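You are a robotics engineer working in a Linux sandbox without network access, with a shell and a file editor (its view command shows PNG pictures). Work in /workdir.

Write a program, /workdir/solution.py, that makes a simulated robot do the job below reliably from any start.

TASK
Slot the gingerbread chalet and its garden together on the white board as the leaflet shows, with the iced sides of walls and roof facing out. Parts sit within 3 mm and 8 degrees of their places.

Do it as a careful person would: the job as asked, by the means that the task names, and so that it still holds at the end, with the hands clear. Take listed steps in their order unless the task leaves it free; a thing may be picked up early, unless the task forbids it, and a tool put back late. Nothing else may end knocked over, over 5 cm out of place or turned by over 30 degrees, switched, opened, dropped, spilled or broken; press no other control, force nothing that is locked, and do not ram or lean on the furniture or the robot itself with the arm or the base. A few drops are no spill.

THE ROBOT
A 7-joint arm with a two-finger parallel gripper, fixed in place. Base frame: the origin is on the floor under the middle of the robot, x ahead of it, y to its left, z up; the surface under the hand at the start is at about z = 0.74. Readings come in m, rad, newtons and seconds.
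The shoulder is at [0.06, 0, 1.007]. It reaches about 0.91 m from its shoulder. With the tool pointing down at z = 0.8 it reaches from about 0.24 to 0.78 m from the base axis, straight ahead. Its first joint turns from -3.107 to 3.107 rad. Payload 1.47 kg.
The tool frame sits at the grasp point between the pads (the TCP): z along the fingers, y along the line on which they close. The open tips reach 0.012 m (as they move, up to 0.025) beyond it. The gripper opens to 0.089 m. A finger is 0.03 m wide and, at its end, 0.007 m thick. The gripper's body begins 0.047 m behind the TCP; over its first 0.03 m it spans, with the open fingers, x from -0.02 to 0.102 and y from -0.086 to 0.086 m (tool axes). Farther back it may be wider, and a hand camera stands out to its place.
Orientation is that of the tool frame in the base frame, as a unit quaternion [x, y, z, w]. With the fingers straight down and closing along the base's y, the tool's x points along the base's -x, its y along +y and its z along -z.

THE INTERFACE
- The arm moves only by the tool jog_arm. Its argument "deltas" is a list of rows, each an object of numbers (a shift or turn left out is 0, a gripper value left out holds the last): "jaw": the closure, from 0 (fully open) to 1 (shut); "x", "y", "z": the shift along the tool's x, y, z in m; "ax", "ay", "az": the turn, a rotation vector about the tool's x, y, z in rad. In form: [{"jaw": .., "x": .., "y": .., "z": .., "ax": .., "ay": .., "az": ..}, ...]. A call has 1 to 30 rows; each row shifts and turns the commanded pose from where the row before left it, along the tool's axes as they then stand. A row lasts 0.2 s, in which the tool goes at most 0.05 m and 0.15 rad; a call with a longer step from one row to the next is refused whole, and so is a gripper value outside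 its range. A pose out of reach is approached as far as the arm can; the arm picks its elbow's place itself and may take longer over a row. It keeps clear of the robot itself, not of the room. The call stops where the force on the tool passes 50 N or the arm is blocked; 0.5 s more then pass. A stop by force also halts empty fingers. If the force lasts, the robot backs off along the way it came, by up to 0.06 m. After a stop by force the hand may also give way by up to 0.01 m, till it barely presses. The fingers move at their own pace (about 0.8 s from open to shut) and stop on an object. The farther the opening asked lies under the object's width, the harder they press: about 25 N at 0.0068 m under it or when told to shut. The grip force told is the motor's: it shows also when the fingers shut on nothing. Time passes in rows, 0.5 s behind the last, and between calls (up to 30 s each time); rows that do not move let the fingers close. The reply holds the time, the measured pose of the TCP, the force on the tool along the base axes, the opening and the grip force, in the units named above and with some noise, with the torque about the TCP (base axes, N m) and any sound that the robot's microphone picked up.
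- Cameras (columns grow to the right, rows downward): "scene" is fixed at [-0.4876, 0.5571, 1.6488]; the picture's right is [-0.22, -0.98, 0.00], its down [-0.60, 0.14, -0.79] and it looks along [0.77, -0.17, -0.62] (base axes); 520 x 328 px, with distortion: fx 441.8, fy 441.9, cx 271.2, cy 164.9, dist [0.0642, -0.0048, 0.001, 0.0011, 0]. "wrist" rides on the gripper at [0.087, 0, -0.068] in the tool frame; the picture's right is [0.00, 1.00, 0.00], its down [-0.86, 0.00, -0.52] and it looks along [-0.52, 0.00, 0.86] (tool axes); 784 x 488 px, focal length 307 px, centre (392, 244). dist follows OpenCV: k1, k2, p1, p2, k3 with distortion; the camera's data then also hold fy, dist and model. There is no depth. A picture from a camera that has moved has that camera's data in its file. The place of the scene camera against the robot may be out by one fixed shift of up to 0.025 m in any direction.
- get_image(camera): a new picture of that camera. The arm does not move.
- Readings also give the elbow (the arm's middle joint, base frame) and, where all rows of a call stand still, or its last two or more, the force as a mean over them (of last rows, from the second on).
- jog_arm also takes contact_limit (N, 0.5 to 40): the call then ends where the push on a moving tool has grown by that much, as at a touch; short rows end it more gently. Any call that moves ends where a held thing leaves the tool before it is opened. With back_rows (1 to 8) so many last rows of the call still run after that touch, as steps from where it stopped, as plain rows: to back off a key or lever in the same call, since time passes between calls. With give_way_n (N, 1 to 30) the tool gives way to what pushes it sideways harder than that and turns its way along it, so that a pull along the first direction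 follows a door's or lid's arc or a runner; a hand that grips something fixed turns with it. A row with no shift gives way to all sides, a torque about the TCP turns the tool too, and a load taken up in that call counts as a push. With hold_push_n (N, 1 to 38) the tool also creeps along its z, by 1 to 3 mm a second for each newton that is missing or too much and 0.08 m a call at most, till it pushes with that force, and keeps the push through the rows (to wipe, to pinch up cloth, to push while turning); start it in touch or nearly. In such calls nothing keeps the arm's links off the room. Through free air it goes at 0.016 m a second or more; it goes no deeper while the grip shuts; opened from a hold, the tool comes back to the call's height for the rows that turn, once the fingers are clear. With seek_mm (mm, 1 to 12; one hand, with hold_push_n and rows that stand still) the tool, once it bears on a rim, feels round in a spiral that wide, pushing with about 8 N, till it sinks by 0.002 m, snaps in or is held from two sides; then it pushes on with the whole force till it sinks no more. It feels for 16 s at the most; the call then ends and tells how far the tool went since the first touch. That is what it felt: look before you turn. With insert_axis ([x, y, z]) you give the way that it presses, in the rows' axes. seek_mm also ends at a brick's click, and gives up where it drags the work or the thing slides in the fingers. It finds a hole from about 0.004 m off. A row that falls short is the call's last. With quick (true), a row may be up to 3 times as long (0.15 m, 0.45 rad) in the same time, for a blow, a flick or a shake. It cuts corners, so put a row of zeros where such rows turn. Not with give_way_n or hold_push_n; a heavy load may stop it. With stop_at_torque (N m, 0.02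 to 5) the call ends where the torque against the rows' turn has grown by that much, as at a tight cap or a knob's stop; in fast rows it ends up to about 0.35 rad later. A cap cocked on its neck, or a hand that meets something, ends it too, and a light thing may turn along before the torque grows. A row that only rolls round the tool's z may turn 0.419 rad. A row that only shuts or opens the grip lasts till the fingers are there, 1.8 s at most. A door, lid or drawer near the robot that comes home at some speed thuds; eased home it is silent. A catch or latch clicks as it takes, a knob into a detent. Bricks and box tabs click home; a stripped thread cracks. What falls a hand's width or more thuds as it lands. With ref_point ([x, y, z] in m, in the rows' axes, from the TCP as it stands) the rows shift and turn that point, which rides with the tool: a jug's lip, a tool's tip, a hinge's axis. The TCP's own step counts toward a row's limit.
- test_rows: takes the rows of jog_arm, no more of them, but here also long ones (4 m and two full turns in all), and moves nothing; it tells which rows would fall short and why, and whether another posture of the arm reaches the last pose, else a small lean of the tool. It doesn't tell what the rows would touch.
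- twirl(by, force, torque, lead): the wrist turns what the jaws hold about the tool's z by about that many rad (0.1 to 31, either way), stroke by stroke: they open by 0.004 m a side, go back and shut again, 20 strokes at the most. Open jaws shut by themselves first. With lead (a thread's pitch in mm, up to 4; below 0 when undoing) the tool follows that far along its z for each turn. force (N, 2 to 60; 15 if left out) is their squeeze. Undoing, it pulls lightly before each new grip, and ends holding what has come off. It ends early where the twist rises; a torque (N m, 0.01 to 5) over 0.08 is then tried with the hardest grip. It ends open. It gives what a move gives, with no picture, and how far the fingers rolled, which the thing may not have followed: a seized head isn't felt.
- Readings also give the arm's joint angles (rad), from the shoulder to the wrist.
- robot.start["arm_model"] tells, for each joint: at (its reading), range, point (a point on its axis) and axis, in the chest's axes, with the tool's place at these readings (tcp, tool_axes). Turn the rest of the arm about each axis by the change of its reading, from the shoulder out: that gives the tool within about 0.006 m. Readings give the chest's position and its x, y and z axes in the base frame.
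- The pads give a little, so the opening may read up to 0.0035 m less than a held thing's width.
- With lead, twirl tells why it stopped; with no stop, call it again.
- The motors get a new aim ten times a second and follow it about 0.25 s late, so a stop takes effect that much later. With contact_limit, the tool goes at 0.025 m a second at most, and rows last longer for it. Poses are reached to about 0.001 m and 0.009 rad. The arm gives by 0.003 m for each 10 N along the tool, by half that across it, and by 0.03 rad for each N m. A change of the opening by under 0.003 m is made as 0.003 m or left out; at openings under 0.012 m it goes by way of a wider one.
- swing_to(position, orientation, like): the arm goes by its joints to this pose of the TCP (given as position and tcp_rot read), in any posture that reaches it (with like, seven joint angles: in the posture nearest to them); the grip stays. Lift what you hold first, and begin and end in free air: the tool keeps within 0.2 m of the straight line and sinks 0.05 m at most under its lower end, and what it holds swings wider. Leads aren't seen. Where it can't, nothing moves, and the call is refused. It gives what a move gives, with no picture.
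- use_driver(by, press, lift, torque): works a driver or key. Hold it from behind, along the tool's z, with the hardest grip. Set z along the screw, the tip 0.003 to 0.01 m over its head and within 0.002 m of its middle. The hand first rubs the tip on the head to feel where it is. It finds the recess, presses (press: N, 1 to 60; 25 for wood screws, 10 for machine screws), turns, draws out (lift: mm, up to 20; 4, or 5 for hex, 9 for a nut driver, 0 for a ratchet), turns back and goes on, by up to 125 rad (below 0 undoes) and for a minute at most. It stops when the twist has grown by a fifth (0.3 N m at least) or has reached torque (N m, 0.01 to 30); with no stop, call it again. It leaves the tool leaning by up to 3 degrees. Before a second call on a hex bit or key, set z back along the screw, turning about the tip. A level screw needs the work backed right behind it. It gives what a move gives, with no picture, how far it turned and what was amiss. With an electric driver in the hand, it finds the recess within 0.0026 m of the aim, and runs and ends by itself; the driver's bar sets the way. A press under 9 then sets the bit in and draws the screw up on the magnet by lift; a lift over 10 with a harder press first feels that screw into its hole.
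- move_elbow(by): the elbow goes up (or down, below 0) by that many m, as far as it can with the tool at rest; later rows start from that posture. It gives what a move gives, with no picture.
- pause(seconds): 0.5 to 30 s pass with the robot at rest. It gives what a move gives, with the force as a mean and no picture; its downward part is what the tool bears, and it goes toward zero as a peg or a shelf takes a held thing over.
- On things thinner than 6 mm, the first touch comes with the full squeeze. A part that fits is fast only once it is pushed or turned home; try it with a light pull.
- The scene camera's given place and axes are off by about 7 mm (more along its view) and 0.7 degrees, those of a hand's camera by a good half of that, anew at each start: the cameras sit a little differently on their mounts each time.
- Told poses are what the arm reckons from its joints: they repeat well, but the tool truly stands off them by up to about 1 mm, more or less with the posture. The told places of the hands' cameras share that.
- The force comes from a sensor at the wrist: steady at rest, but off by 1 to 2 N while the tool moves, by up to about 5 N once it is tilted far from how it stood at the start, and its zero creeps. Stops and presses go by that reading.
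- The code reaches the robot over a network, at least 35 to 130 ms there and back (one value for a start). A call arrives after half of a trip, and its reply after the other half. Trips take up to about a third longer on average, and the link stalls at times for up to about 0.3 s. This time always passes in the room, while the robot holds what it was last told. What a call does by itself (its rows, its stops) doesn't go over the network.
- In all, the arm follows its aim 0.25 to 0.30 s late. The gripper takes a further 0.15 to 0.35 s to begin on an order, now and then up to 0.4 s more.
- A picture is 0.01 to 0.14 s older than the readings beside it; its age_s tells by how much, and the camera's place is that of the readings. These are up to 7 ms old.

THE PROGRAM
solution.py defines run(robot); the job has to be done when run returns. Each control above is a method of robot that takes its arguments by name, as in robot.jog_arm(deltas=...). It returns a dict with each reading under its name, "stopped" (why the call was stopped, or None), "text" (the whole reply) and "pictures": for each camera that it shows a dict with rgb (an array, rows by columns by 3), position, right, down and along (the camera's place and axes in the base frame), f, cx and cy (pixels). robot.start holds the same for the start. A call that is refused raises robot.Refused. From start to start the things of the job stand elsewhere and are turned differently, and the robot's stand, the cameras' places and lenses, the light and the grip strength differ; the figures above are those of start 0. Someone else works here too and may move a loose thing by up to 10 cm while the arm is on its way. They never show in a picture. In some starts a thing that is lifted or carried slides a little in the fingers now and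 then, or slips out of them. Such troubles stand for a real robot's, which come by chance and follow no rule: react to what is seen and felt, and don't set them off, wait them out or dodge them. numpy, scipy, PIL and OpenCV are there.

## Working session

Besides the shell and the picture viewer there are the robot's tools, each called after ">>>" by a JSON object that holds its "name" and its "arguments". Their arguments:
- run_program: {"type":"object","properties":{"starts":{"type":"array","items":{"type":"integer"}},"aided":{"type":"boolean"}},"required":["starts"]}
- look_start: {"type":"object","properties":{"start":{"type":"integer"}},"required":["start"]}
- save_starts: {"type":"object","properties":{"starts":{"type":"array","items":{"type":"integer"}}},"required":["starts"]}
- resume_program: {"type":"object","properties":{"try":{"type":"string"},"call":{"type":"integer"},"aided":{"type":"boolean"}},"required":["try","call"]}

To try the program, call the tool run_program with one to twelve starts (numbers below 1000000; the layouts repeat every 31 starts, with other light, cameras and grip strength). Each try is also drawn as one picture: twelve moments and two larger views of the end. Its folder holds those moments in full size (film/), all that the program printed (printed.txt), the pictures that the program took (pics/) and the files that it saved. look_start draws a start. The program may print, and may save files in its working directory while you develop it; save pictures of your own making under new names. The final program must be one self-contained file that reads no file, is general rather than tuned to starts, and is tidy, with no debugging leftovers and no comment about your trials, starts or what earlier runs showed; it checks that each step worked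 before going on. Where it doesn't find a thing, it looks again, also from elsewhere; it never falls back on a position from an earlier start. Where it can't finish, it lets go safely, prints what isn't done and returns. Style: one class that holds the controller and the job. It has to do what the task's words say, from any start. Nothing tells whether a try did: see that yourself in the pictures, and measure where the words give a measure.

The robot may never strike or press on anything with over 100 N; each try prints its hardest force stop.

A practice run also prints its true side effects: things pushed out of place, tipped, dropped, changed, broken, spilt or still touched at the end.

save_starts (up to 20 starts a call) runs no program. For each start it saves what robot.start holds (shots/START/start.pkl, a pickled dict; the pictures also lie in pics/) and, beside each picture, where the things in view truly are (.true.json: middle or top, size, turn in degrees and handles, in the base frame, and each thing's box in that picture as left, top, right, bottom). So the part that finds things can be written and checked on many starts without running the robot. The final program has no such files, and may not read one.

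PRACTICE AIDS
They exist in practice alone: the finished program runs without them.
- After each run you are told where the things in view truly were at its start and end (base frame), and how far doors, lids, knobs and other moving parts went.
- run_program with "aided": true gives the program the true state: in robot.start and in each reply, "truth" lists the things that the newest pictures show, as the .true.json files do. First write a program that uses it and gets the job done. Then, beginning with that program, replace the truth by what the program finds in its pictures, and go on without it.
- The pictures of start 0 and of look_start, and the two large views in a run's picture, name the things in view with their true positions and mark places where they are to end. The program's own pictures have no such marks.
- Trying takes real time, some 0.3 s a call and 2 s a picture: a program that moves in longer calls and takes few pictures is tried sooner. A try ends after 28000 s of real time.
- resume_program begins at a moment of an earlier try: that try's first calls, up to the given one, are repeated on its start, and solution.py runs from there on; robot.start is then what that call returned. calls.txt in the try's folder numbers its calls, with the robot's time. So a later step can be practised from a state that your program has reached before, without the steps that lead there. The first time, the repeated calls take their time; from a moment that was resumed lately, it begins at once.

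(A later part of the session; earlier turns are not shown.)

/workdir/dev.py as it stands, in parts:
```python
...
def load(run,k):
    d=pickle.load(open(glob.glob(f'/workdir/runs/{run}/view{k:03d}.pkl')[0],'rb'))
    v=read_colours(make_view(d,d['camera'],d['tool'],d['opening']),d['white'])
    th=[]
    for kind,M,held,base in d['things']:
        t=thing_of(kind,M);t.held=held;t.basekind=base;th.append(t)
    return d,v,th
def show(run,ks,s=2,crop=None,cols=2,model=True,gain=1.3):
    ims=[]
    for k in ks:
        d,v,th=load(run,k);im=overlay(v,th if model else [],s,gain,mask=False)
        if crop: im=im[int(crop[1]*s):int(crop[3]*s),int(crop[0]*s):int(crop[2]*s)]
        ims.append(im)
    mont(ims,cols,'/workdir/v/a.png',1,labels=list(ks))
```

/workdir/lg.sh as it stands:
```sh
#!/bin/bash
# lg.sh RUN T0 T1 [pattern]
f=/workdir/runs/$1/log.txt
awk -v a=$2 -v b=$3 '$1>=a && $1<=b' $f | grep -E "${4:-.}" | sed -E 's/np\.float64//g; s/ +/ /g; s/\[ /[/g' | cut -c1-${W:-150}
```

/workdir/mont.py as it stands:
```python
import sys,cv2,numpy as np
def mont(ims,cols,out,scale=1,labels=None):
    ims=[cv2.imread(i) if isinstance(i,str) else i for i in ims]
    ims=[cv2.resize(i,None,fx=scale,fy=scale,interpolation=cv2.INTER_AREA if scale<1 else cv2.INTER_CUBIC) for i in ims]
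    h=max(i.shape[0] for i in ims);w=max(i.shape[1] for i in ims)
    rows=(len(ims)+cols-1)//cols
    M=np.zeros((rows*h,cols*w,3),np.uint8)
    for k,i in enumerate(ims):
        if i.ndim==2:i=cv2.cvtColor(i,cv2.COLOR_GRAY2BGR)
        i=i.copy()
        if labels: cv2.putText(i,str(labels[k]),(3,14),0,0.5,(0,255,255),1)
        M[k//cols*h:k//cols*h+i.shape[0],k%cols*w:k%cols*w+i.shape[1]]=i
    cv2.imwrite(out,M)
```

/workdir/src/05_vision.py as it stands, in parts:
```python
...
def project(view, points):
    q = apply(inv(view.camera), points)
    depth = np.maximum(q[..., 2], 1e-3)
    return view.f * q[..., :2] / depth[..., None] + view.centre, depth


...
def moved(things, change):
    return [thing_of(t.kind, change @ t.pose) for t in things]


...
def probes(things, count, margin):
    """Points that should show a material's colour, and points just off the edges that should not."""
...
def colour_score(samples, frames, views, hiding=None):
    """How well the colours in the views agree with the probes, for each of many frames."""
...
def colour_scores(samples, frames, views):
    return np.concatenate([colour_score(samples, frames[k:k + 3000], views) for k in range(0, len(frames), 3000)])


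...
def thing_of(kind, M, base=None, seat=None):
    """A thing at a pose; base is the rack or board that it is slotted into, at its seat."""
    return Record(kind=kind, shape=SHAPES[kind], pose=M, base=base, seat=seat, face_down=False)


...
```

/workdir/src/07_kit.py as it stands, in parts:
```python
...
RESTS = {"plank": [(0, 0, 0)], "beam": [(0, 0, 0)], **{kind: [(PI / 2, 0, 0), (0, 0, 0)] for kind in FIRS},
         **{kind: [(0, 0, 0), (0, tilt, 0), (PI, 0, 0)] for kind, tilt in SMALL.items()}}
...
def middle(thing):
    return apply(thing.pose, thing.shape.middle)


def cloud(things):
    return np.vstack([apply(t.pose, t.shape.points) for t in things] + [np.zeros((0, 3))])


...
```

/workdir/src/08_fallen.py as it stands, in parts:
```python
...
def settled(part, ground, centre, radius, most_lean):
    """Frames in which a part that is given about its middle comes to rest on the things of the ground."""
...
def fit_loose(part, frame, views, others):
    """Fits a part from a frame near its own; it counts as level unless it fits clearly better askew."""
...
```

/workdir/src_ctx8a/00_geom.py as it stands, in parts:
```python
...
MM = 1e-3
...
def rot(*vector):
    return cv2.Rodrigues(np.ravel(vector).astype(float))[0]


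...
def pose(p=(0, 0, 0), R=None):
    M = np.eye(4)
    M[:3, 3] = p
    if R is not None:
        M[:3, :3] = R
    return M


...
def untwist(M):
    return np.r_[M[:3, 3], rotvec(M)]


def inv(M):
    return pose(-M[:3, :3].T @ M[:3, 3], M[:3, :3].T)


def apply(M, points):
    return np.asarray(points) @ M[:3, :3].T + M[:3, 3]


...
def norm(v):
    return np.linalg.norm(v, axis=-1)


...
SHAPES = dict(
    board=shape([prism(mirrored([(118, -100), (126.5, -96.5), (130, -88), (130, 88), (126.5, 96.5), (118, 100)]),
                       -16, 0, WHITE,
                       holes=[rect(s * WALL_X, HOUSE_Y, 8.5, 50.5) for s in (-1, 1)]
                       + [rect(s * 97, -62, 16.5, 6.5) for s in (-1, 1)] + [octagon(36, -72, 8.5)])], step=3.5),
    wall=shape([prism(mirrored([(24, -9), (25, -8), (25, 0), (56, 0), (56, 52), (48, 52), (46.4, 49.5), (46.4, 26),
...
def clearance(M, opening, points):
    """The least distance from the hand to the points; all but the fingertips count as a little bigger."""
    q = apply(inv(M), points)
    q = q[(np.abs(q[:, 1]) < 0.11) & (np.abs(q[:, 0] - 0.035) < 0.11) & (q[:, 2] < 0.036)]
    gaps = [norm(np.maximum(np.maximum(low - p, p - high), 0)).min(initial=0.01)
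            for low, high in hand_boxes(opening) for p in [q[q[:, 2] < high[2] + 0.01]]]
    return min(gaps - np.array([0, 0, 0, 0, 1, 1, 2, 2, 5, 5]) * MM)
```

>>> {"name": "run_program", "arguments": {"starts": [128,142,127,149,126,154,132,133], "aided": true}}

```text
start 128: the program ran to its end; ended at 1447 s after 1130 calls; force stops 0; side effects: none; picture: runs/030_start128/film.png
truly, at the start (base frame, m): gingerbread board middle [0.298, 0.349, 0.748], turned -41.0 degrees; gingerbread side wall middle [0.097, 0.487, 0.783], turned -39.0 degrees; gingerbread gable middle [0.154, 0.557, 0.798], turned -39.0 degrees; gingerbread side wall middle [0.125, 0.522, 0.783], turned -39.0 degrees; gingerbread gable middle [0.182, 0.591, 0.798], turned -39.0 degrees; gingerbread roof plank middle [0.412, 0.077, 0.744], turned 50.0 degrees; gingerbread roof plank middle [0.425, 0.162, 0.744], turned 44.0 degrees; gingerbread roof plank middle [0.491, 0.187, 0.744], turned 47.0 degrees; gingerbread roof plank middle [0.526, 0.222, 0.744], turned 45.0 degrees; sugar ridge beam middle [0.632, 0.364, 0.746], turned 47.0 degrees; red-dotted fir half middle [0.308, 0.662, 0.789], turned -53.0 degrees; white-dotted fir half middle [0.35, 0.606, 0.784], turned -53.0 degrees; red-dotted fir half middle [0.392, 0.55, 0.789], turned -53.0 degrees; white-dotted fir half middle [0.434, 0.494, 0.784], turned -53.0 degrees; gingerbread chimney middle [0.604, 0.167, 0.75], turned -33.0 degrees; marzipan toadstool middle [0.494, 0.13, 0.759], turned -134.0 degrees
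truly, at the end (base frame, m): gingerbread board middle [0.298, 0.349, 0.748], turned -41.0 degrees; gingerbread gable middle [0.287, 0.337, 0.802], turned -41.0 degrees; gingerbread side wall middle [0.281, 0.398, 0.777], turned -131.0 degrees; gingerbread gable middle [0.343, 0.4, 0.802], turned 139.0 degrees; gingerbread roof plank middle [0.295, 0.387, 0.834], turned -41.0 degrees; gingerbread roof plank middle [0.335, 0.351, 0.834], turned -41.0 degrees; gingerbread roof plank middle [0.273, 0.405, 0.819], turned 139.0 degrees; gingerbread roof plank middle [0.356, 0.331, 0.819], turned 139.0 degrees; sugar ridge beam middle [0.315, 0.368, 0.845], turned -42.0 degrees; red-dotted fir half middle [0.33, 0.239, 0.783], turned -41.0 degrees; white-dotted fir half middle [0.184, 0.366, 0.788], turned -131.0 degrees; red-dotted fir half middle [0.184, 0.366, 0.783], turned -41.0 degrees; white-dotted fir half middle [0.33, 0.239, 0.788], turned -131.0 degrees; gingerbread chimney middle [0.315, 0.369, 0.862], turned 139.0 degrees; marzipan toadstool middle [0.278, 0.271, 0.766], turned -34.0 degrees; wall holder middle [0.139, 0.539, 0.751], turned -39.0 degrees
done

start 142: the program ran to its end; ended at 1472 s after 1205 calls; force stops 0; side effects: none; picture: runs/030_start142/film.png
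truly, at the start (base frame, m): gingerbread board middle [0.325, 0.299, 0.748], turned -52.0 degrees; gingerbread side wall middle [0.098, 0.424, 0.783], turned -44.0 degrees; gingerbread gable middle [0.161, 0.489, 0.798], turned -44.0 degrees; gingerbread side wall middle [0.129, 0.457, 0.783], turned -44.0 degrees; gingerbread gable middle [0.192, 0.521, 0.798], turned -44.0 degrees; gingerbread roof plank middle [0.45, 0.052, 0.744], turned 43.0 degrees; gingerbread roof plank middle [0.481, 0.098, 0.744], turned 43.0 degrees; gingerbread roof plank middle [0.523, 0.156, 0.744], turned 50.0 degrees; gingerbread roof plank middle [0.683, 0.3, 0.744], turned 39.0 degrees; sugar ridge beam middle [0.588, 0.22, 0.746], turned 10.0 degrees; red-dotted fir half middle [0.284, 0.64, 0.789], turned -47.0 degrees; white-dotted fir half middle [0.332, 0.589, 0.784], turned -47.0 degrees; red-dotted fir half middle [0.379, 0.538, 0.789], turned -47.0 degrees; white-dotted fir half middle [0.427, 0.487, 0.784], turned -47.0 degrees; gingerbread chimney middle [0.591, 0.393, 0.759], turned -171.0 degrees; marzipan toadstool middle [0.258, 0.204, 0.759], turned -178.0 degrees
truly, at the end (base frame, m): gingerbread board middle [0.325, 0.299, 0.748], turned -52.0 degrees; gingerbread side wall middle [0.317, 0.351, 0.777], turned -142.0 degrees; gingerbread gable middle [0.311, 0.289, 0.802], turned -52.0 degrees; gingerbread side wall middle [0.373, 0.278, 0.777], turned 38.0 degrees; gingerbread gable middle [0.378, 0.34, 0.802], turned 128.0 degrees; gingerbread roof plank middle [0.329, 0.336, 0.834], turned -52.0 degrees; gingerbread roof plank middle [0.31, 0.358, 0.819], turned 128.0 degrees; gingerbread roof plank middle [0.379, 0.27, 0.819], turned 128.0 degrees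; gingerbread roof plank middle [0.361, 0.293, 0.834], turned -52.0 degrees; sugar ridge beam middle [0.345, 0.315, 0.845], turned -52.0 degrees; red-dotted fir half middle [0.335, 0.185, 0.783], turned -52.0 degrees; white-dotted fir half middle [0.217, 0.337, 0.788], turned -142.0 degrees; red-dotted fir half middle [0.217, 0.337, 0.783], turned -52.0 degrees; white-dotted fir half middle [0.335, 0.185, 0.788], turned 38.0 degrees; gingerbread chimney middle [0.345, 0.315, 0.862], turned 37.0 degrees; marzipan toadstool middle [0.29, 0.226, 0.766], turned -142.0 degrees
the plank is not where it was
the plank slipped out of the fingers
the chimney is not where it was
done

start 127: the program ran to its end; ended at 1929 s after 1499 calls; force stops 0; side effects: none; picture: runs/030_start127/film.png
truly, at the start (base frame, m): gingerbread board middle [0.35, 0.401, 0.748], turned -44.0 degrees; gingerbread side wall middle [0.098, 0.47, 0.783], turned -42.0 degrees; gingerbread gable middle [0.158, 0.537, 0.798], turned -42.0 degrees; gingerbread side wall middle [0.128, 0.504, 0.783], turned -42.0 degrees; gingerbread gable middle [0.188, 0.571, 0.798], turned -42.0 degrees; gingerbread roof plank middle [0.426, 0.152, 0.744], turned 52.0 degrees; gingerbread roof plank middle [0.477, 0.194, 0.744], turned 43.0 degrees; gingerbread roof plank middle [0.524, 0.23, 0.744], turned 52.0 degrees; gingerbread roof plank middle [0.555, 0.295, 0.744], turned 42.0 degrees; sugar ridge beam middle [0.589, 0.327, 0.746], turned -138.0 degrees; red-dotted fir half middle [0.354, 0.641, 0.789], turned -42.0 degrees; white-dotted fir half middle [0.406, 0.594, 0.784], turned -42.0 degrees; red-dotted fir half middle [0.458, 0.548, 0.789], turned -42.0 degrees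; white-dotted fir half middle [0.51, 0.501, 0.784], turned -42.0 degrees; gingerbread chimney middle [0.462, 0.288, 0.75], turned 54.0 degrees; marzipan toadstool middle [0.444, 0.505, 0.759], turned -43.0 degrees
truly, at the end (base frame, m): gingerbread board middle [0.35, 0.401, 0.748], turned -44.0 degrees; gingerbread side wall middle [0.335, 0.452, 0.777], turned -134.0 degrees; gingerbread gable middle [0.338, 0.389, 0.802], turned -44.0 degrees; gingerbread side wall middle [0.401, 0.387, 0.777], turned 46.0 degrees; gingerbread gable middle [0.397, 0.45, 0.802], turned 136.0 degrees; gingerbread roof plank middle [0.348, 0.438, 0.834], turned -44.0 degrees; gingerbread roof plank middle [0.407, 0.38, 0.819], turned -44.0 degrees; gingerbread roof plank middle [0.386, 0.4, 0.834], turned -44.0 degrees; gingerbread roof plank middle [0.327, 0.458, 0.819], turned -44.0 degrees; sugar ridge beam middle [0.368, 0.42, 0.845], turned 136.0 degrees; red-dotted fir half middle [0.376, 0.289, 0.783], turned -44.0 degrees; white-dotted fir half middle [0.376, 0.289, 0.788], turned -134.0 degrees; red-dotted fir half middle [0.238, 0.425, 0.783], turned -44.0 degrees; white-dotted fir half middle [0.238, 0.425, 0.788], turned 44.0 degrees; gingerbread chimney middle [0.367, 0.42, 0.862], turned -44.0 degrees; marzipan toadstool middle [0.326, 0.325, 0.766], turned 80.0 degrees
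the arm was stopped on its way
the plank is not where it was
the toadstool is not where it was
done

start 149: the program ran to its end; ended at 1748 s after 1553 calls; force stops 0; side effects: none; picture: runs/030_start149/film.png
truly, at the start (base frame, m): gingerbread board middle [0.287, 0.383, 0.748], turned 140.0 degrees; gingerbread side wall middle [0.047, 0.501, 0.783], turned -43.0 degrees; gingerbread gable middle [0.108, 0.567, 0.798], turned -43.0 degrees; gingerbread side wall middle [0.078, 0.534, 0.783], turned -43.0 degrees; gingerbread gable middle [0.139, 0.6, 0.798], turned -43.0 degrees; gingerbread roof plank middle [0.428, 0.129, 0.744], turned 32.0 degrees; gingerbread roof plank middle [0.461, 0.193, 0.744], turned 39.0 degrees; gingerbread roof plank middle [0.49, 0.266, 0.744], turned 49.0 degrees; gingerbread roof plank middle [0.533, 0.314, 0.744], turned 37.0 degrees; sugar ridge beam middle [0.617, 0.389, 0.746], turned -66.0 degrees; red-dotted fir half middle [0.329, 0.673, 0.789], turned -49.0 degrees; white-dotted fir half middle [0.376, 0.62, 0.784], turned -49.0 degrees; red-dotted fir half middle [0.422, 0.568, 0.789], turned -49.0 degrees; white-dotted fir half middle [0.468, 0.515, 0.784], turned -49.0 degrees; gingerbread chimney middle [0.36, 0.72, 0.75], turned 43.0 degrees; marzipan toadstool middle [0.463, 0.388, 0.759], turned 91.0 degrees
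truly, at the end (base frame, m): gingerbread board middle [0.287, 0.383, 0.748], turned 140.0 degrees; gingerbread side wall middle [0.236, 0.394, 0.777], turned -130.0 degrees; gingerbread gable middle [0.298, 0.396, 0.802], turned 140.0 degrees; gingerbread gable middle [0.244, 0.332, 0.802], turned -40.0 degrees; gingerbread roof plank middle [0.314, 0.328, 0.819], turned -40.0 degrees; gingerbread roof plank middle [0.229, 0.4, 0.819], turned -40.0 degrees; gingerbread roof plank middle [0.292, 0.346, 0.834], turned -40.0 degrees; gingerbread roof plank middle [0.25, 0.381, 0.834], turned -40.0 degrees; sugar ridge beam middle [0.271, 0.363, 0.845], turned -40.0 degrees; red-dotted fir half middle [0.253, 0.493, 0.783], turned 140.0 degrees; white-dotted fir half middle [0.253, 0.493, 0.788], turned -130.0 degrees; red-dotted fir half middle [0.401, 0.368, 0.783], turned 140.0 degrees; white-dotted fir half middle [0.401, 0.368, 0.788], turned -130.0 degrees; gingerbread chimney middle [0.271, 0.363, 0.862], turned -130.0 degrees; marzipan toadstool middle [0.305, 0.461, 0.766], turned 171.0 degrees; wall holder middle [0.093, 0.55, 0.751], turned -43.0 degrees
done

start 126: the program ran to its end; ended at 1358 s after 1104 calls; force stops 0; side effects: none; picture: runs/030_start126/film.png
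truly, at the start (base frame, m): gingerbread board middle [0.433, 0.282, 0.748], turned 32.0 degrees; gingerbread side wall middle [0.259, 0.441, 0.783], turned -44.0 degrees; gingerbread gable middle [0.322, 0.506, 0.798], turned -44.0 degrees; gingerbread side wall middle [0.291, 0.474, 0.783], turned -44.0 degrees; gingerbread gable middle [0.353, 0.538, 0.798], turned -44.0 degrees; gingerbread roof plank middle [0.552, 0.012, 0.744], turned 27.0 degrees; gingerbread roof plank middle [0.73, 0.251, 0.744], turned 110.0 degrees; gingerbread roof plank middle [0.605, 0.138, 0.744], turned -142.0 degrees; gingerbread roof plank middle [0.65, 0.185, 0.744], turned 41.0 degrees; sugar ridge beam middle [0.848, 0.19, 0.746], turned -161.0 degrees; red-dotted fir half middle [0.459, 0.564, 0.789], turned -47.0 degrees; white-dotted fir half middle [0.506, 0.512, 0.784], turned -47.0 degrees; red-dotted fir half middle [0.554, 0.461, 0.789], turned -47.0 degrees; white-dotted fir half middle [0.601, 0.409, 0.784], turned -47.0 degrees; gingerbread chimney middle [0.566, 0.1, 0.759], turned 141.0 degrees; marzipan toadstool middle [0.442, 0.067, 0.759], turned -26.0 degrees
truly, at the end (base frame, m): gingerbread board middle [0.434, 0.282, 0.748], turned 32.0 degrees; gingerbread side wall middle [0.381, 0.279, 0.777], turned -58.0 degrees; gingerbread gable middle [0.443, 0.268, 0.802], turned 32.0 degrees; gingerbread side wall middle [0.459, 0.328, 0.777], turned 122.0 degrees; gingerbread gable middle [0.398, 0.339, 0.802], turned -148.0 degrees; gingerbread roof plank middle [0.444, 0.318, 0.834], turned -148.0 degrees; gingerbread roof plank middle [0.398, 0.289, 0.834], turned 32.0 degrees; gingerbread roof plank middle [0.373, 0.274, 0.819], turned -148.0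 degrees; gingerbread roof plank middle [0.468, 0.334, 0.819], turned -148.0 degrees; sugar ridge beam middle [0.421, 0.304, 0.845], turned -148.0 degrees; red-dotted fir half middle [0.384, 0.178, 0.783], turned 32.0 degrees; white-dotted fir half middle [0.384, 0.178, 0.788], turned 123.0 degrees; red-dotted fir half middle [0.548, 0.282, 0.783], turned -148.0 degrees; white-dotted fir half middle [0.548, 0.282, 0.788], turned 122.0 degrees; gingerbread chimney middle [0.421, 0.304, 0.862], turned 122.0 degrees; marzipan toadstool middle [0.502, 0.24, 0.766], turned -85.0 degrees
the plank is not where it was
done

start 154: the program ran to its end; ended at 2199 s after 1429 calls; force stops 0; side effects: none; picture: runs/030_start154/film.png
truly, at the start (base frame, m): gingerbread board middle [0.477, 0.297, 0.748], turned -45.0 degrees; gingerbread side wall middle [0.276, 0.479, 0.783], turned -45.0 degrees; gingerbread gable middle [0.34, 0.543, 0.798], turned -45.0 degrees; gingerbread side wall middle [0.308, 0.511, 0.783], turned -45.0 degrees; gingerbread gable middle [0.371, 0.574, 0.798], turned -45.0 degrees; gingerbread roof plank middle [0.564, 0.059, 0.744], turned -113.0 degrees; gingerbread roof plank middle [0.619, 0.114, 0.744], turned 45.0 degrees; gingerbread roof plank middle [0.667, 0.17, 0.744], turned 45.0 degrees; gingerbread roof plank middle [0.796, 0.253, 0.744], turned 54.0 degrees; sugar ridge beam middle [0.787, 0.158, 0.746], turned -125.0 degrees; red-dotted fir half middle [0.448, 0.617, 0.789], turned -48.0 degrees; white-dotted fir half middle [0.494, 0.564, 0.784], turned -48.0 degrees; red-dotted fir half middle [0.541, 0.512, 0.789], turned -48.0 degrees; white-dotted fir half middle [0.587, 0.459, 0.784], turned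 -48.0 degrees; gingerbread chimney middle [0.577, 0.416, 0.759], turned -134.0 degrees; marzipan toadstool middle [0.672, 0.255, 0.759], turned 138.0 degrees
truly, at the end (base frame, m): gingerbread board middle [0.477, 0.297, 0.748], turned -45.0 degrees; gingerbread side wall middle [0.527, 0.282, 0.777], turned 45.0 degrees; gingerbread gable middle [0.465, 0.286, 0.802], turned -45.0 degrees; gingerbread side wall middle [0.462, 0.348, 0.777], turned -135.0 degrees; gingerbread gable middle [0.524, 0.345, 0.802], turned 135.0 degrees; gingerbread roof plank middle [0.475, 0.334, 0.834], turned -45.0 degrees; gingerbread roof plank middle [0.533, 0.275, 0.819], turned 135.0 degrees; gingerbread roof plank middle [0.455, 0.355, 0.819], turned 135.0 degrees; gingerbread roof plank middle [0.514, 0.296, 0.834], turned 135.0 degrees; sugar ridge beam middle [0.494, 0.315, 0.845], turned -45.0 degrees; red-dotted fir half middle [0.502, 0.185, 0.783], turned -45.0 degrees; white-dotted fir half middle [0.502, 0.185, 0.788], turned -135.0 degrees; red-dotted fir half middle [0.365, 0.322, 0.783], turned -45.0 degrees; white-dotted fir half middle [0.364, 0.322, 0.788], turned -135.0 degrees; gingerbread chimney middle [0.474, 0.34, 0.847], turned -45.0 degrees; marzipan toadstool middle [0.451, 0.221, 0.766], turned 92.0 degrees
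the arm was stopped on its way
the chimney is not where it was
no chimney is in sight
no chimney is in sight
not done: chimney, red-dotted fir halves, white-dotted fir halves, toadstool

start 132: the program ran to its end; ended at 1469 s after 1176 calls; force stops 0; side effects: none; picture: runs/030_start132/film.png
truly, at the start (base frame, m): gingerbread board middle [0.394, 0.366, 0.748], turned -48.0 degrees; gingerbread side wall middle [0.144, 0.444, 0.783], turned -44.0 degrees; gingerbread gable middle [0.206, 0.509, 0.798], turned -44.0 degrees; gingerbread side wall middle [0.175, 0.477, 0.783], turned -44.0 degrees; gingerbread gable middle [0.237, 0.542, 0.798], turned -44.0 degrees; gingerbread roof plank middle [0.373, 0.169, 0.744], turned -141.0 degrees; gingerbread roof plank middle [0.51, 0.138, 0.744], turned -116.0 degrees; gingerbread roof plank middle [0.56, 0.194, 0.744], turned 53.0 degrees; gingerbread roof plank middle [0.616, 0.25, 0.744], turned 55.0 degrees; sugar ridge beam middle [0.756, 0.249, 0.746], turned 139.0 degrees; red-dotted fir half middle [0.389, 0.595, 0.789], turned -42.0 degrees; white-dotted fir half middle [0.44, 0.548, 0.784], turned -42.0 degrees; red-dotted fir half middle [0.492, 0.501, 0.789], turned -42.0 degrees; white-dotted fir half middle [0.544, 0.454, 0.784], turned -42.0 degrees; gingerbread chimney middle [0.5, 0.238, 0.759], turned -41.0 degrees; marzipan toadstool middle [0.845, 0.208, 0.75], turned -129.0 degrees
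truly, at the end (base frame, m): gingerbread board middle [0.394, 0.366, 0.748], turned -48.0 degrees; gingerbread side wall middle [0.444, 0.349, 0.777], turned 42.0 degrees; gingerbread gable middle [0.381, 0.355, 0.802], turned -48.0 degrees; gingerbread side wall middle [0.382, 0.417, 0.777], turned -138.0 degrees; gingerbread gable middle [0.444, 0.411, 0.802], turned 132.0 degrees; gingerbread roof plank middle [0.449, 0.342, 0.819], turned -48.0 degrees; gingerbread roof plank middle [0.395, 0.403, 0.834], turned -48.0 degrees; gingerbread roof plank middle [0.431, 0.363, 0.834], turned -48.0 degrees; gingerbread roof plank middle [0.375, 0.424, 0.819], turned 132.0 degrees; sugar ridge beam middle [0.412, 0.383, 0.845], turned 132.0 degrees; red-dotted fir half middle [0.283, 0.397, 0.783], turned 132.0 degrees; white-dotted fir half middle [0.283, 0.397, 0.788], turned -138.0 degrees; red-dotted fir half middle [0.413, 0.253, 0.783], turned 132.0 degrees; white-dotted fir half middle [0.413, 0.253, 0.788], turned -138.0 degrees; gingerbread chimney middle [0.412, 0.383, 0.862], turned 42.0 degrees; marzipan toadstool middle [0.365, 0.291, 0.766], turned 68.0 degrees
the arm was stopped on its way
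done

start 133: the program ran to its end; ended at 1536 s after 1217 calls; force stops 0; side effects: none; picture: runs/030_start133/film.png
truly, at the start (base frame, m): gingerbread board middle [0.4, 0.354, 0.748], turned -49.0 degrees; gingerbread side wall middle [0.195, 0.493, 0.783], turned -38.0 degrees; gingerbread gable middle [0.251, 0.563, 0.798], turned -38.0 degrees; gingerbread side wall middle [0.223, 0.528, 0.783], turned -38.0 degrees; gingerbread gable middle [0.279, 0.599, 0.798], turned -38.0 degrees; gingerbread roof plank middle [0.424, 0.124, 0.744], turned 47.0 degrees; gingerbread roof plank middle [0.527, 0.109, 0.744], turned 34.0 degrees; gingerbread roof plank middle [0.566, 0.187, 0.744], turned 42.0 degrees; gingerbread roof plank middle [0.613, 0.241, 0.744], turned 47.0 degrees; sugar ridge beam middle [0.696, 0.277, 0.746], turned 88.0 degrees; red-dotted fir half middle [0.374, 0.654, 0.789], turned -44.0 degrees; white-dotted fir half middle [0.424, 0.605, 0.784], turned -44.0 degrees; red-dotted fir half middle [0.475, 0.556, 0.789], turned -44.0 degrees; white-dotted fir half middle [0.525, 0.507, 0.784], turned -44.0 degrees; gingerbread chimney middle [0.472, 0.445, 0.759], turned -103.0 degrees; marzipan toadstool middle [0.668, 0.175, 0.75], turned -77.0 degrees
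truly, at the end (base frame, m): gingerbread board middle [0.4, 0.355, 0.748], turned -49.0 degrees; gingerbread side wall middle [0.449, 0.336, 0.777], turned 41.0 degrees; gingerbread gable middle [0.387, 0.344, 0.802], turned -49.0 degrees; gingerbread side wall middle [0.389, 0.406, 0.777], turned -139.0 degrees; gingerbread gable middle [0.451, 0.399, 0.802], turned 131.0 degrees; gingerbread roof plank middle [0.401, 0.391, 0.834], turned -49.0 degrees; gingerbread roof plank middle [0.382, 0.413, 0.819], turned -49.0 degrees; gingerbread roof plank middle [0.455, 0.329, 0.819], turned -49.0 degrees; gingerbread roof plank middle [0.436, 0.35, 0.834], turned -49.0 degrees; sugar ridge beam middle [0.42, 0.371, 0.845], turned 131.0 degrees; red-dotted fir half middle [0.416, 0.241, 0.783], turned -49.0 degrees; white-dotted fir half middle [0.416, 0.241, 0.788], turned -139.0 degrees; red-dotted fir half middle [0.29, 0.388, 0.783], turned -49.0 degrees; white-dotted fir half middle [0.29, 0.388, 0.788], turned -139.0 degrees; gingerbread chimney middle [0.419, 0.371, 0.862], turned 41.0 degrees; marzipan toadstool middle [0.369, 0.281, 0.766], turned 112.0 degrees
the arm was stopped on its way
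something is in the way
the toadstool is not where it was
done
```

```bash
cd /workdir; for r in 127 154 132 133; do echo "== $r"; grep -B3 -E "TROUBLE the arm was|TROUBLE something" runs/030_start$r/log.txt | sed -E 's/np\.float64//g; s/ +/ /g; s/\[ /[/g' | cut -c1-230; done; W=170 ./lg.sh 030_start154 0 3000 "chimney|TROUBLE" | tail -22
```

```text
== 127
552.4 creep -0.88 [0.49 0.52 -0. ] [-0.16 -0.13 0.01] 0.0 
553.7 clasp 29.9 3.5 [0.3 -0.7 0.25]
557.4 EARLY stopped in row 7: the held thing left the tool; the commanded pose is now the measured one [] [0.96 0.4 -0.35 1.73 0.07 1.03 -1.44] 28.3 0.0
557.4 TROUBLE the arm was stopped on its way
== 154
787.3 clasp 18.0 7.3 [0.6 -0.39 0.11]
790.3 clasp 18.0 5.9 [0.57 -0.41 0.13]
793.6 EARLY stopped in row 6: the held thing left the tool; the commanded pose is now the measured one [] [0.5 0.73 -0.24 1.25 -0.08 0.94 0.78] 15.6 0.0
793.6 TROUBLE the arm was stopped on its way
== 132
873.1 creep -1.26 [0.49 -0.36 0. ] [0.11 -0.16 -0.27] 0.1 
874.3 clasp 18.0 5.2 [-0.51 -0.61 -0.18]
878.0 EARLY stopped in row 6: the held thing left the tool; the commanded pose is now the measured one [] [0.87 0.86 -0.77 1.2 0.7 1.17 -0.74] 14.9 0.1
878.0 TROUBLE the arm was stopped on its way
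== 133
785.7 creep 0.25 [-0.2 0.09 -0. ] [-0.04 0.03 0.04] 0.0 
786.8 clasp 30.4 2.7 [0.53 -0.33 -0.28]
790.0 EARLY stopped in row 5: the held thing left the tool; the commanded pose is now the measured one [] [0.58 0.5 -0.21 1.55 0.12 1.11 -1.97] 28.9 0.1
790.0 TROUBLE the arm was stopped on its way
--
1052.3 track board [1.77 0.15 0.76 5.63 5.46 -1.21] 1064 0.91 True
1052.3 held err [0.7 0.6 2.2] tilt 0 yaw -49.0 board err [1.4 1.2 2.2] tilt 0 yaw -49.0 to go [-2.7 -1.93 156.94 -0.71 -10.76 -2.41]
1056.2 EARLY stopped in row 9: the held thing left the tool; the commanded pose is now the measured one [] [0.77 0.04 -0.32 2.24 0.41 1.01 1.06] 4.4 0.0
1056.2 TROUBLE something is in the way
1707.4 search chimney 1.1 [0.05 0.61 0.75]
1724.3 confirm chimney 0.17 [0.02 0.56 0.76] [0. 0. -1.] err [-449.3 224. -85.5] tilt 114 yaw -45.0 None
1735.6 search chimney 0.75 [0.17 0.56 0.75]
1752.4 confirm chimney 0.14 [0.13 0.54 0.76] [0. 0. -1.] err [-347.1 200.1 -85.3] tilt 114 yaw -45.0 None
1792.4 confirm chimney 0.3 [0.48 0.34 0.85] [-0.86 -0.03 -0.51] err [1.5 -0.2 0.9] tilt 114 yaw -45.0 None
1816.4 confirm chimney 1.1 [0.48 0.34 0.85] [-0.89 0.03 -0.46] err [2.4 -2.6 2.2] tilt 114 yaw -45.0 None
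1841.1 confirm chimney -0.53 [0.5 0.32 0.86] [0. -0. 1.] err [22.7 -21.6 15.2] tilt 114 yaw -45.0 None
1858.7 confirm chimney 0.2 [0.57 0.5 0.77] [-1. 0. 0.07] err [97.4 155.1 -81. ] tilt 114 yaw -45.0 None
1886.0 confirm chimney 0.07 [0.41 0.49 0.76] [-0.67 -0.69 -0.28] err [-68.2 154.8 -86.7] tilt 114 yaw -45.0 None
1886.0 TROUBLE no chimney is in sight
1920.3 search chimney 0.36 [0.57 0.51 0.76]
1937.3 confirm chimney 0.22 [0.55 0.52 0.78] [-0. -0. -1.] err [77.3 181.3 -69.5] tilt 114 yaw -45.0 None
1993.9 search chimney 1.2 [0.05 0.61 0.75]
2011.0 confirm chimney 0.16 [0.03 0.56 0.76] [0. 0. -1.] err [-446.6 222.3 -84.2] tilt 114 yaw -45.0 None
2022.2 search chimney 0.66 [0.19 0.58 0.75]
2038.7 confirm chimney 0.09 [0.14 0.54 0.75] [-1. -0. 0.07] err [-337.2 204.5 -93.1] tilt 114 yaw -45.0 None
2080.1 confirm chimney 0.32 [0.47 0.33 0.85] [-0.85 -0.51 0.14] err [-8.2 -7.7 1.5] tilt 114 yaw -45.0 None
2102.7 confirm chimney 1.09 [0.48 0.34 0.85] [-0.97 -0.02 -0.25] err [3.5 -3.2 1.3] tilt 114 yaw -45.0 None
2126.8 confirm chimney -0.45 [0.5 0.32 0.86] [0. -0. 1.] err [23. -21.9 15.2] tilt 114 yaw -45.0 None
2144.2 confirm chimney 0.9 [0.47 0.34 0.85] [-0.8 -0.11 0.58] err [-1.3 3.8 2.1] tilt 114 yaw -45.0 None
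2171.1 confirm chimney -0.45 [0.5 0.32 0.86] [0. -0. 1.] err [22.1 -21.2 13.2] tilt 114 yaw -45.0 None
2191.9 confirm chimney 0.1 [0.4 0.49 0.76] [-0.67 -0.66 -0.34] err [-71.7 152.8 -88.7] tilt 114 yaw -45.0 None
```

```bash
cd /workdir && W=170 ./lg.sh 030_start154 0 1700 "chimney|TROUBLE|PLAN|PRESS|DRAG" | tail -22
```

```text
927.8 DOWN chimney [0. 0.] 0.6 short 0.0
931.0 misfit chimney [-0.11 0.28 -0.1 -4.41 1.56 -3.79] 112 [0.96, 0.95, 0.96, 0.61] err [-0.7 -0.2 -0. ] tilt 0 yaw 135.0
931.0 PLAN red_fir 0.49 0.0 [0. -0. 0.05 0. 3.14 0. ] board
983.2 PLAN red_fir 2.28 0.0 [0.02 0. 0.05 -3.09 0. 0.55] board
1025.0 PLAN white_fir 2.49 14.0 [0. 0. 0.08 0. 3.14 0. ] board
1116.8 PLAN white_fir 3.27 12.0 [-0.01 -0. 0.08 -0. 2.97 -0. ] board
1210.1 PLAN toadstool 3.32 0.0 [-0. 0. 0.04 2.13 -2.13 -0.19] board
1279.8 misfit chimney [0.66 -0.68 -0.99 5.93 28.67 -7.66] 303 [0.52, 0.5, 0.44, 0.45] err [20.3 -25.2 14.6] tilt 114 yaw -45.0
1287.7 misfit chimney [0.67 -1.45 3.93 -11.28 27.4 2.55] 105 [0.61, 0.65, 0.62, 0.57] err [20.4 -25.7 15.4] tilt 114 yaw -45.0
1314.6 PRESSED -4.79
1316.2 TROUBLE the chimney is not where it was
1331.8 confirm chimney 0.36 [0.46 0.35 0.84] [-0.79 0.19 -0.58] err [-10. 5.8 -8. ] tilt 114 yaw -45.0 None
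1419.6 search chimney 1.15 [0.05 0.61 0.76]
1436.3 confirm chimney 0.16 [0.03 0.56 0.76] [-0. -0. -1.] err [-448.1 224.5 -87. ] tilt 114 yaw -45.0 None
1447.4 search chimney 0.83 [0.17 0.56 0.75]
1463.9 confirm chimney 0.1 [0.22 0.54 0.76] [-0.82 0.38 -0.44] err [-252. 199.4 -92. ] tilt 114 yaw -45.0 None
1507.6 confirm chimney 0.37 [0.47 0.33 0.85] [-0.83 -0.55 0.07] err [-8.5 -7.2 1.6] tilt 114 yaw -45.0 None
1530.3 confirm chimney 1.0 [0.48 0.34 0.85] [-0.83 0.3 -0.47] err [4.9 -2.3 3.5] tilt 114 yaw -45.0 None
1554.9 confirm chimney -0.47 [0.49 0.31 0.86] [0. -0. 1.] err [17. -28. 14.5] tilt 114 yaw -45.0 None
1572.7 confirm chimney 0.96 [0.47 0.34 0.85] [-0.8 -0.18 0.57] err [-2. 3.1 1.7] tilt 114 yaw -45.0 None
1600.8 confirm chimney -0.44 [0.5 0.32 0.86] [0. -0. 1.] err [22.1 -21. 13.9] tilt 114 yaw -45.0 None
1621.8 confirm chimney 0.06 [0.4 0.49 0.76] [-0.68 -0.61 -0.41] err [-74.6 150.7 -88.5] tilt 114 yaw -45.0 None
```

```bash
cd /workdir && python3 -c "
from dev import *
import re
log=open('runs/030_start154/log.txt').read().split('\n')
for l in log:
    m=re.match(r'([\d.]+) view (\d+)',l)
    if m and 930<float(m[1])<1290:
        d=pickle.load(open(f'runs/030_start154/view{int(m[2]):03d}.pkl','rb'))
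        c=[(t['centre'],t['tilt']) for t in d['truth'] if 'chimney' in t['name']]
        print(m[1],m[2],c,np.round(d['tool'][:3,3],3),np.round(d['tool'][:3,2],2))
" | awk '{k=$3 $4 $5 $6; if(k!=p){print prev; print}; p=k; prev=$0}' | cut -c1-150; W=200 ./lg.sh 030_start154 930 1290 "EARLY|POSTURE|swung"
```

```text
931.0 87 [([0.495, 0.315, 0.862], 0)] [0.49 0.32 0.94] [-0.    0.01 -1.  ]
962.6 91 [([0.495, 0.315, 0.862], 0)] [0.36 0.32 0.84] [-0. -0. -1.]
980.0 92 [([0.474, 0.341, 0.848], 121)] [0.36 0.32 0.81] [ 0.   -0.01 -1.  ]
980.0 92 [([0.474, 0.341, 0.848], 121)] [0.36 0.32 0.81] [ 0.   -0.01 -1.  ]
983.2 93 [([0.475, 0.34, 0.847], 114)] [0.36 0.32 0.86] [ 0.   -0.01 -1.  ]
1145.5 109 [([0.475, 0.34, 0.847], 114)] [0.5  0.18 0.91] [ 0.14  0.15 -0.98]
1206.9 110 [([0.474, 0.34, 0.847], 114)] [0.5  0.18 0.84] [ 0.15  0.16 -0.98]
```

```bash
cd /workdir && W=110 ./lg.sh 030_start154 962 984 "creep|DOWN|held"; python3 -c "
from dev import *
for k in (91,92):
    d,v,th=load('030_start154',k)
    c=[t for t in th if t.kind=='chimney'][0]
    q=apply(inv(d['tool']),cloud([c]))*1000;print(q.min(0),q.max(0),d['tool'][:3,3],d['opening'],clearance(d['tool'],d['opening'],cloud([c])))
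print(untwist(inv(d['tool'])@d['camera']))
show('030_start154',[91,92],s=1,cols=2)
"
```

```text
962.6 held err [0.4 -0.4 0.6] tilt 0 yaw -45.0 board err [0.5 -0.2 -0.2] tilt 0 yaw -45.0 to go [-1.59 -0.5 28
965.4 creep 15.15 [0.36 -0.24 0. ] [0. 0. 0.] 4.0 m
966.2 creep 15.05 [0.36 -0.24 0. ] [-0.01 -0.27 0.06] 4.5 
967.0 creep 13.84 [-0.43 0.65 -0.01] [0.09 0.08 0.15] 4.2 
967.9 creep 12.75 [0.08 -0.16 0. ] [0.17 -0.23 -0.08] 4.7 
968.7 creep 11.65 [0.09 -0.27 0. ] [0.24 -0.19 0.03] 4.3 
969.5 creep 10.64 [-0.01 -0.08 0. ] [-0.01 -0.05 -0.37] 4.0 
970.3 creep 10.74 [-0.01 -0.08 0. ] [-0.21 -0.14 -0.2 ] 4.7 
971.1 creep 9.45 [-0. -0.19 0. ] [0.03 0.29 0.14] 4.1 
971.9 creep 8.44 [0.11 -0.1 0. ] [-0.07 0.03 0.11] 4.2 
972.7 creep 7.45 [0.11 -0.3 0. ] [-0.06 -0.08 0.09] 4.6 
973.5 creep 6.15 [0.42 -0.11 0. ] [0.15 0.24 0.27] 4.6 
975.4 creep 5.64 [0.02 0.38 -0. ] [-0.2 0.26 -0.11] 4.5 m
976.2 creep 4.54 [0.03 0.27 -0. ] [0.06 0.04 0.04] 4.2 
978.1 creep 3.84 [-0.47 0.17 -0. ] [-0.07 -0.01 0.18] 5.0 m
980.0 creep 3.74 [-0.67 0.07 -0. ] [-0.04 -0.23 2.54] 4.6 m
980.0 held err [0. -0.4 -0. ] tilt 1 yaw -45.0 board err [0.5 -0.5 0.1] tilt 0 yaw -45.0 to go [0.03 0.08 1.4 
980.0 DOWN red_fir [0. 0.] 1.4 short 0.0
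[-108.4    76.38  -43.17] [-87.77  97.    -6.04] [0.36 0.32 0.84] 0.006 0.005
[-107.65   76.12  -68.91] [-87.1   96.68 -31.75] [0.36 0.32 0.81] 0.006 0.005
[ 0.09 -0.   -0.07 -0.43 -0.42  1.52]
```

View /workdir/v/a.png

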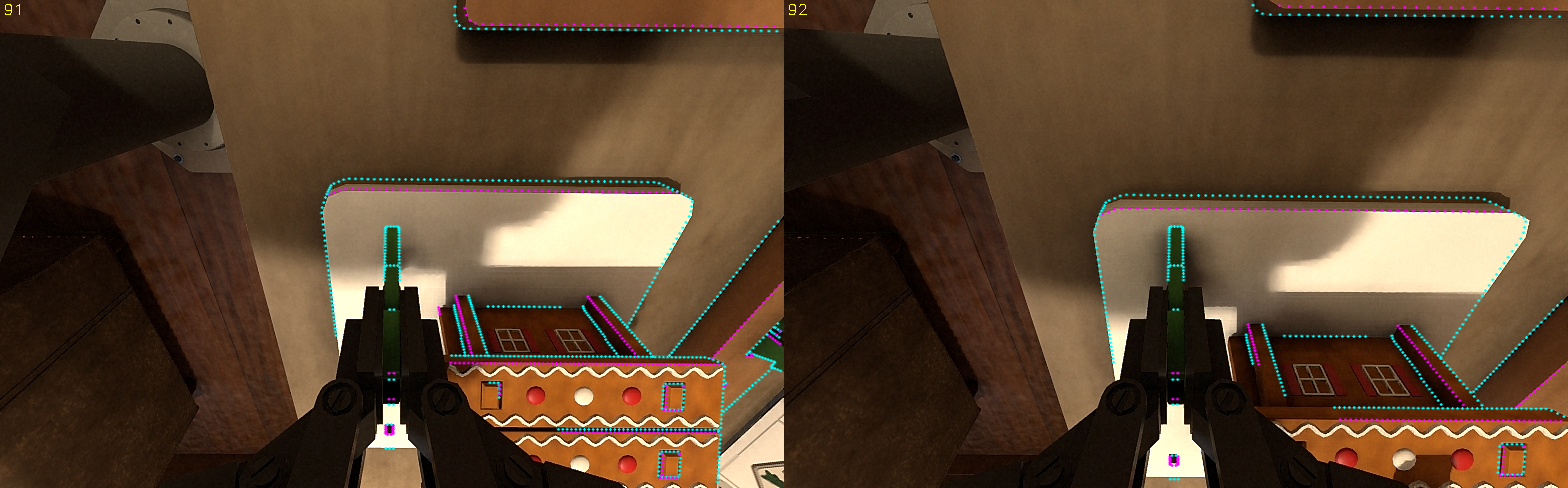

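```bash
cd /workdir; cat > t27.py <<'E'
exec(open('/workdir/dev.py').read())
import re
def sets(run,t0,t1,kind):
    ks,out=[],[]
    for l in open(f'runs/{run}/log.txt'):
        w=l.split()
        if w[1]=='view': ks.append(int(w[2]))
        if w[1]=='confirm' and w[2]==kind and t0<float(w[0])<t1: out.append((float(w[0]),ks[-4:],w[3]))
    return out
def get(run,ks,name):
    L=[load(run,k) for k in ks];tr=[t for t in L[0][0]['truth'] if name in t['name']][0]
    return [l[1] for l in L],L[0][2],tr
if __name__=='__main__':
    S=sets('030_start154',1320,1610,'chimney');print(S)
    ims=[]
    for t,ks,s in (S[0],S[4],S[5]):
        V,th,tr=get('030_start154',ks,'chimney')
        for v in V:
            c=project(v,np.array(tr['centre']))[0]
            ims.append(cv2.getRectSubPix(np.clip(v.rgb[...,::-1]*1.3,0,255).astype(np.uint8),(190,130),tuple(map(float,c))))
    mont(ims,4,'v/a.png',2)
E
python3 t27.py
```

```text
[(1331.8, [124, 125, 126, 127], '0.36'), (1436.3, [146, 147, 148, 149], '0.16'), (1463.9, [152, 153, 154, 155], '0.1'), (1507.6, [160, 161, 162, 163], '0.37'), (1530.3, [164, 165, 166, 167], '1.0'), (1554.9, [168, 169, 170, 171], '-0.47'), (1572.7, [172, 173, 174, 175], '0.96'), (1600.8, [176, 177, 178, 179], '-0.44')]
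```

View /workdir/v/a.png

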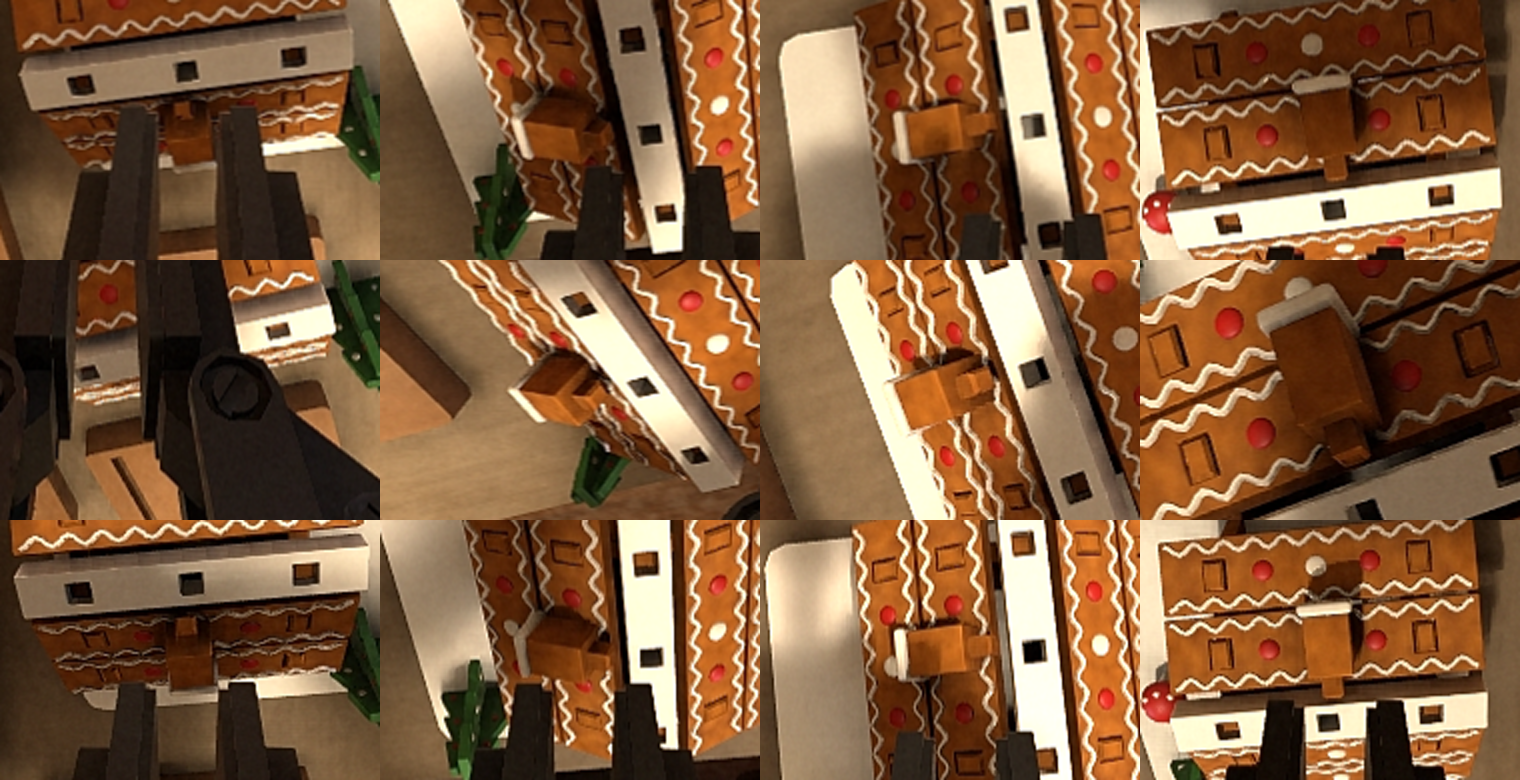

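```bash
cd /workdir && cat > t28.py <<'E'
exec(open('/workdir/t27.py').read().split("if __name__")[0])
S=sets('030_start154',1320,1610,'chimney')
for i in map(int,sys.argv[1:]):
    V,th,tr=get('030_start154',S[i][1],'chimney');B=[t for t in th if t.kind=='board'][0]
    ce=np.r_[B.pose[:2,3],B.pose[2,3]-.0165];turn=RESTS['chimney'][1]
    part=thing_of('chimney',pose(-rot(turn)@SHAPES['chimney'].middle,rot(turn)))
    F=settled(part,[t for t in th if t.basekind=='board' or t is B],ce,.12,1.0);F=F[F[:,2,3]>ce[2]+.05]
    inner,outer=probes([part],120,5*MM)
    sc=colour_scores((inner,outer[:0]),F,V)+.5
    ax=(F@part.pose)[:,:3,2];tax=apply(B.pose,[-.91,0,-.41])-B.pose[:3,3]
    d=norm(F[:,:3,3]-tr['centre'])+.015*norm(ax-tax)
    print(i,'near',[(round(d[k]*1000),round(sc[k],2),int((sc>sc[k]).sum())) for k in np.argsort(d)[:4]],len(F))
    out=[]
    for _ in range(12):
        k=sc.argmax();f=F[k];s=sc[k]
        sc[(norm(F[:, :3, 3] - f[:3, 3]) < 7 * MM) & (abs(F[:, :3, 0] @ f[:3, 0]) > 0.95)] = 0
        fit=fit_loose(part,f,V,th);T_=moved([part],fit.frame);pr=probes(T_,250,3*MM)
        raw=colour_score((pr[0],pr[1][:0]),np.eye(4)[None],V,[T_+th,th])[0]+.5
        out.append(f'{s:.2f}>{fit.support:.2f}/{raw:.2f}/e{norm(middle(T_[0])-tr["centre"])*1000:.0f}')
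    print('  ',*out,flush=True)
E
(python3 t28.py 0 3 4 & python3 t28.py 5 6 7; wait)
```

```text
5 near [(2, np.float64(0.69), 56), (4, np.float64(0.69), 53), (4, np.float64(0.7), 27), (5, np.float64(0.68), 69)] 39105
   0.75>0.63/0.81/e3 0.75>0.93/0.80/e0 0.73>0.47/0.72/e8 0.73>0.45/0.69/e6 0.71>0.45/0.72/e8 0.71>0.40/0.71/e12 0.71>0.50/0.67/e4 0.71>0.49/0.72/e8 0.71>0.46/0.71/e6 0.70>0.52/0.69/e5 0.70>0.45/0.67/e6 0.70>0.46/0.62/e8
0 near [(2, np.float64(0.73), 5), (4, np.float64(0.69), 70), (4, np.float64(0.68), 103), (5, np.float64(0.72), 14)] 39105
   0.76>0.53/0.73/e3 0.75>0.57/0.69/e6 0.74>0.51/0.71/e2 0.73>0.92/0.82/e0 0.73>0.47/0.76/e1 0.72>0.49/0.78/e2 0.72>0.45/0.71/e5 0.71>0.47/0.64/e5 0.71>0.49/0.63/e8 0.70>0.42/0.58/e7 0.70>0.60/0.69/e6 0.69>0.48/0.72/e5
6 near [(2, np.float64(0.77), 0), (4, np.float64(0.65), 33), (4, np.float64(0.72), 3), (5, np.float64(0.63), 69)] 39105
   0.77>0.91/0.80/e0 0.72>0.59/0.72/e5 0.69>0.56/0.66/e6 0.69>0.68/0.78/e3 0.69>0.57/0.70/e7 0.69>0.49/0.66/e2 0.66>0.54/0.68/e9 0.66>0.45/0.66/e3 0.64>0.51/0.71/e6 0.64>0.60/0.68/e9 0.64>0.55/0.63/e10 0.63>0.59/0.70/e4
3 near [(2, np.float64(0.75), 0), (4, np.float64(0.67), 67), (4, np.float64(0.68), 24), (5, np.float64(0.72), 1)] 39105
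   0.75>0.92/0.81/e0 0.71>0.54/0.52/e4 0.70>0.53/0.68/e2 0.69>0.49/0.70/e2 0.69>0.43/0.73/e7 0.69>0.48/0.70/e6 0.68>0.56/0.69/e2 0.68>0.58/0.76/e2 0.68>0.46/0.75/e6 0.67>0.43/0.71/e4 0.67>0.48/0.78/e6 0.66>0.49/0.76/e5
7 near [(2, np.float64(0.64), 236), (4, np.float64(0.69), 44), (4, np.float64(0.67), 106), (5, np.float64(0.69), 52)] 39105
   0.76>0.43/0.75/e2 0.74>0.67/0.84/e2 0.74>0.54/0.68/e4 0.72>0.92/0.75/e0 0.72>0.54/0.68/e7 0.72>0.48/0.69/e6 0.71>0.52/0.70/e2 0.70>0.55/0.71/e5 0.70>0.47/0.77/e4 0.70>0.48/0.68/e6 0.69>0.49/0.69/e13 0.69>0.43/0.65/e11
4 near [(2, np.float64(0.72), 1), (4, np.float64(0.62), 216), (4, np.float64(0.71), 4), (5, np.float64(0.68), 19)] 39105
   0.72>0.60/0.56/e4 0.72>0.91/0.79/e0 0.70>0.56/0.70/e2 0.68>0.49/0.65/e78 0.68>0.67/0.79/e2 0.68>0.47/0.61/e84 0.68>0.43/0.61/e8 0.68>0.45/0.74/e2 0.67>0.56/0.57/e73 0.67>0.46/0.74/e2 0.67>0.56/0.72/e13 0.67>0.59/0.78/e4
```

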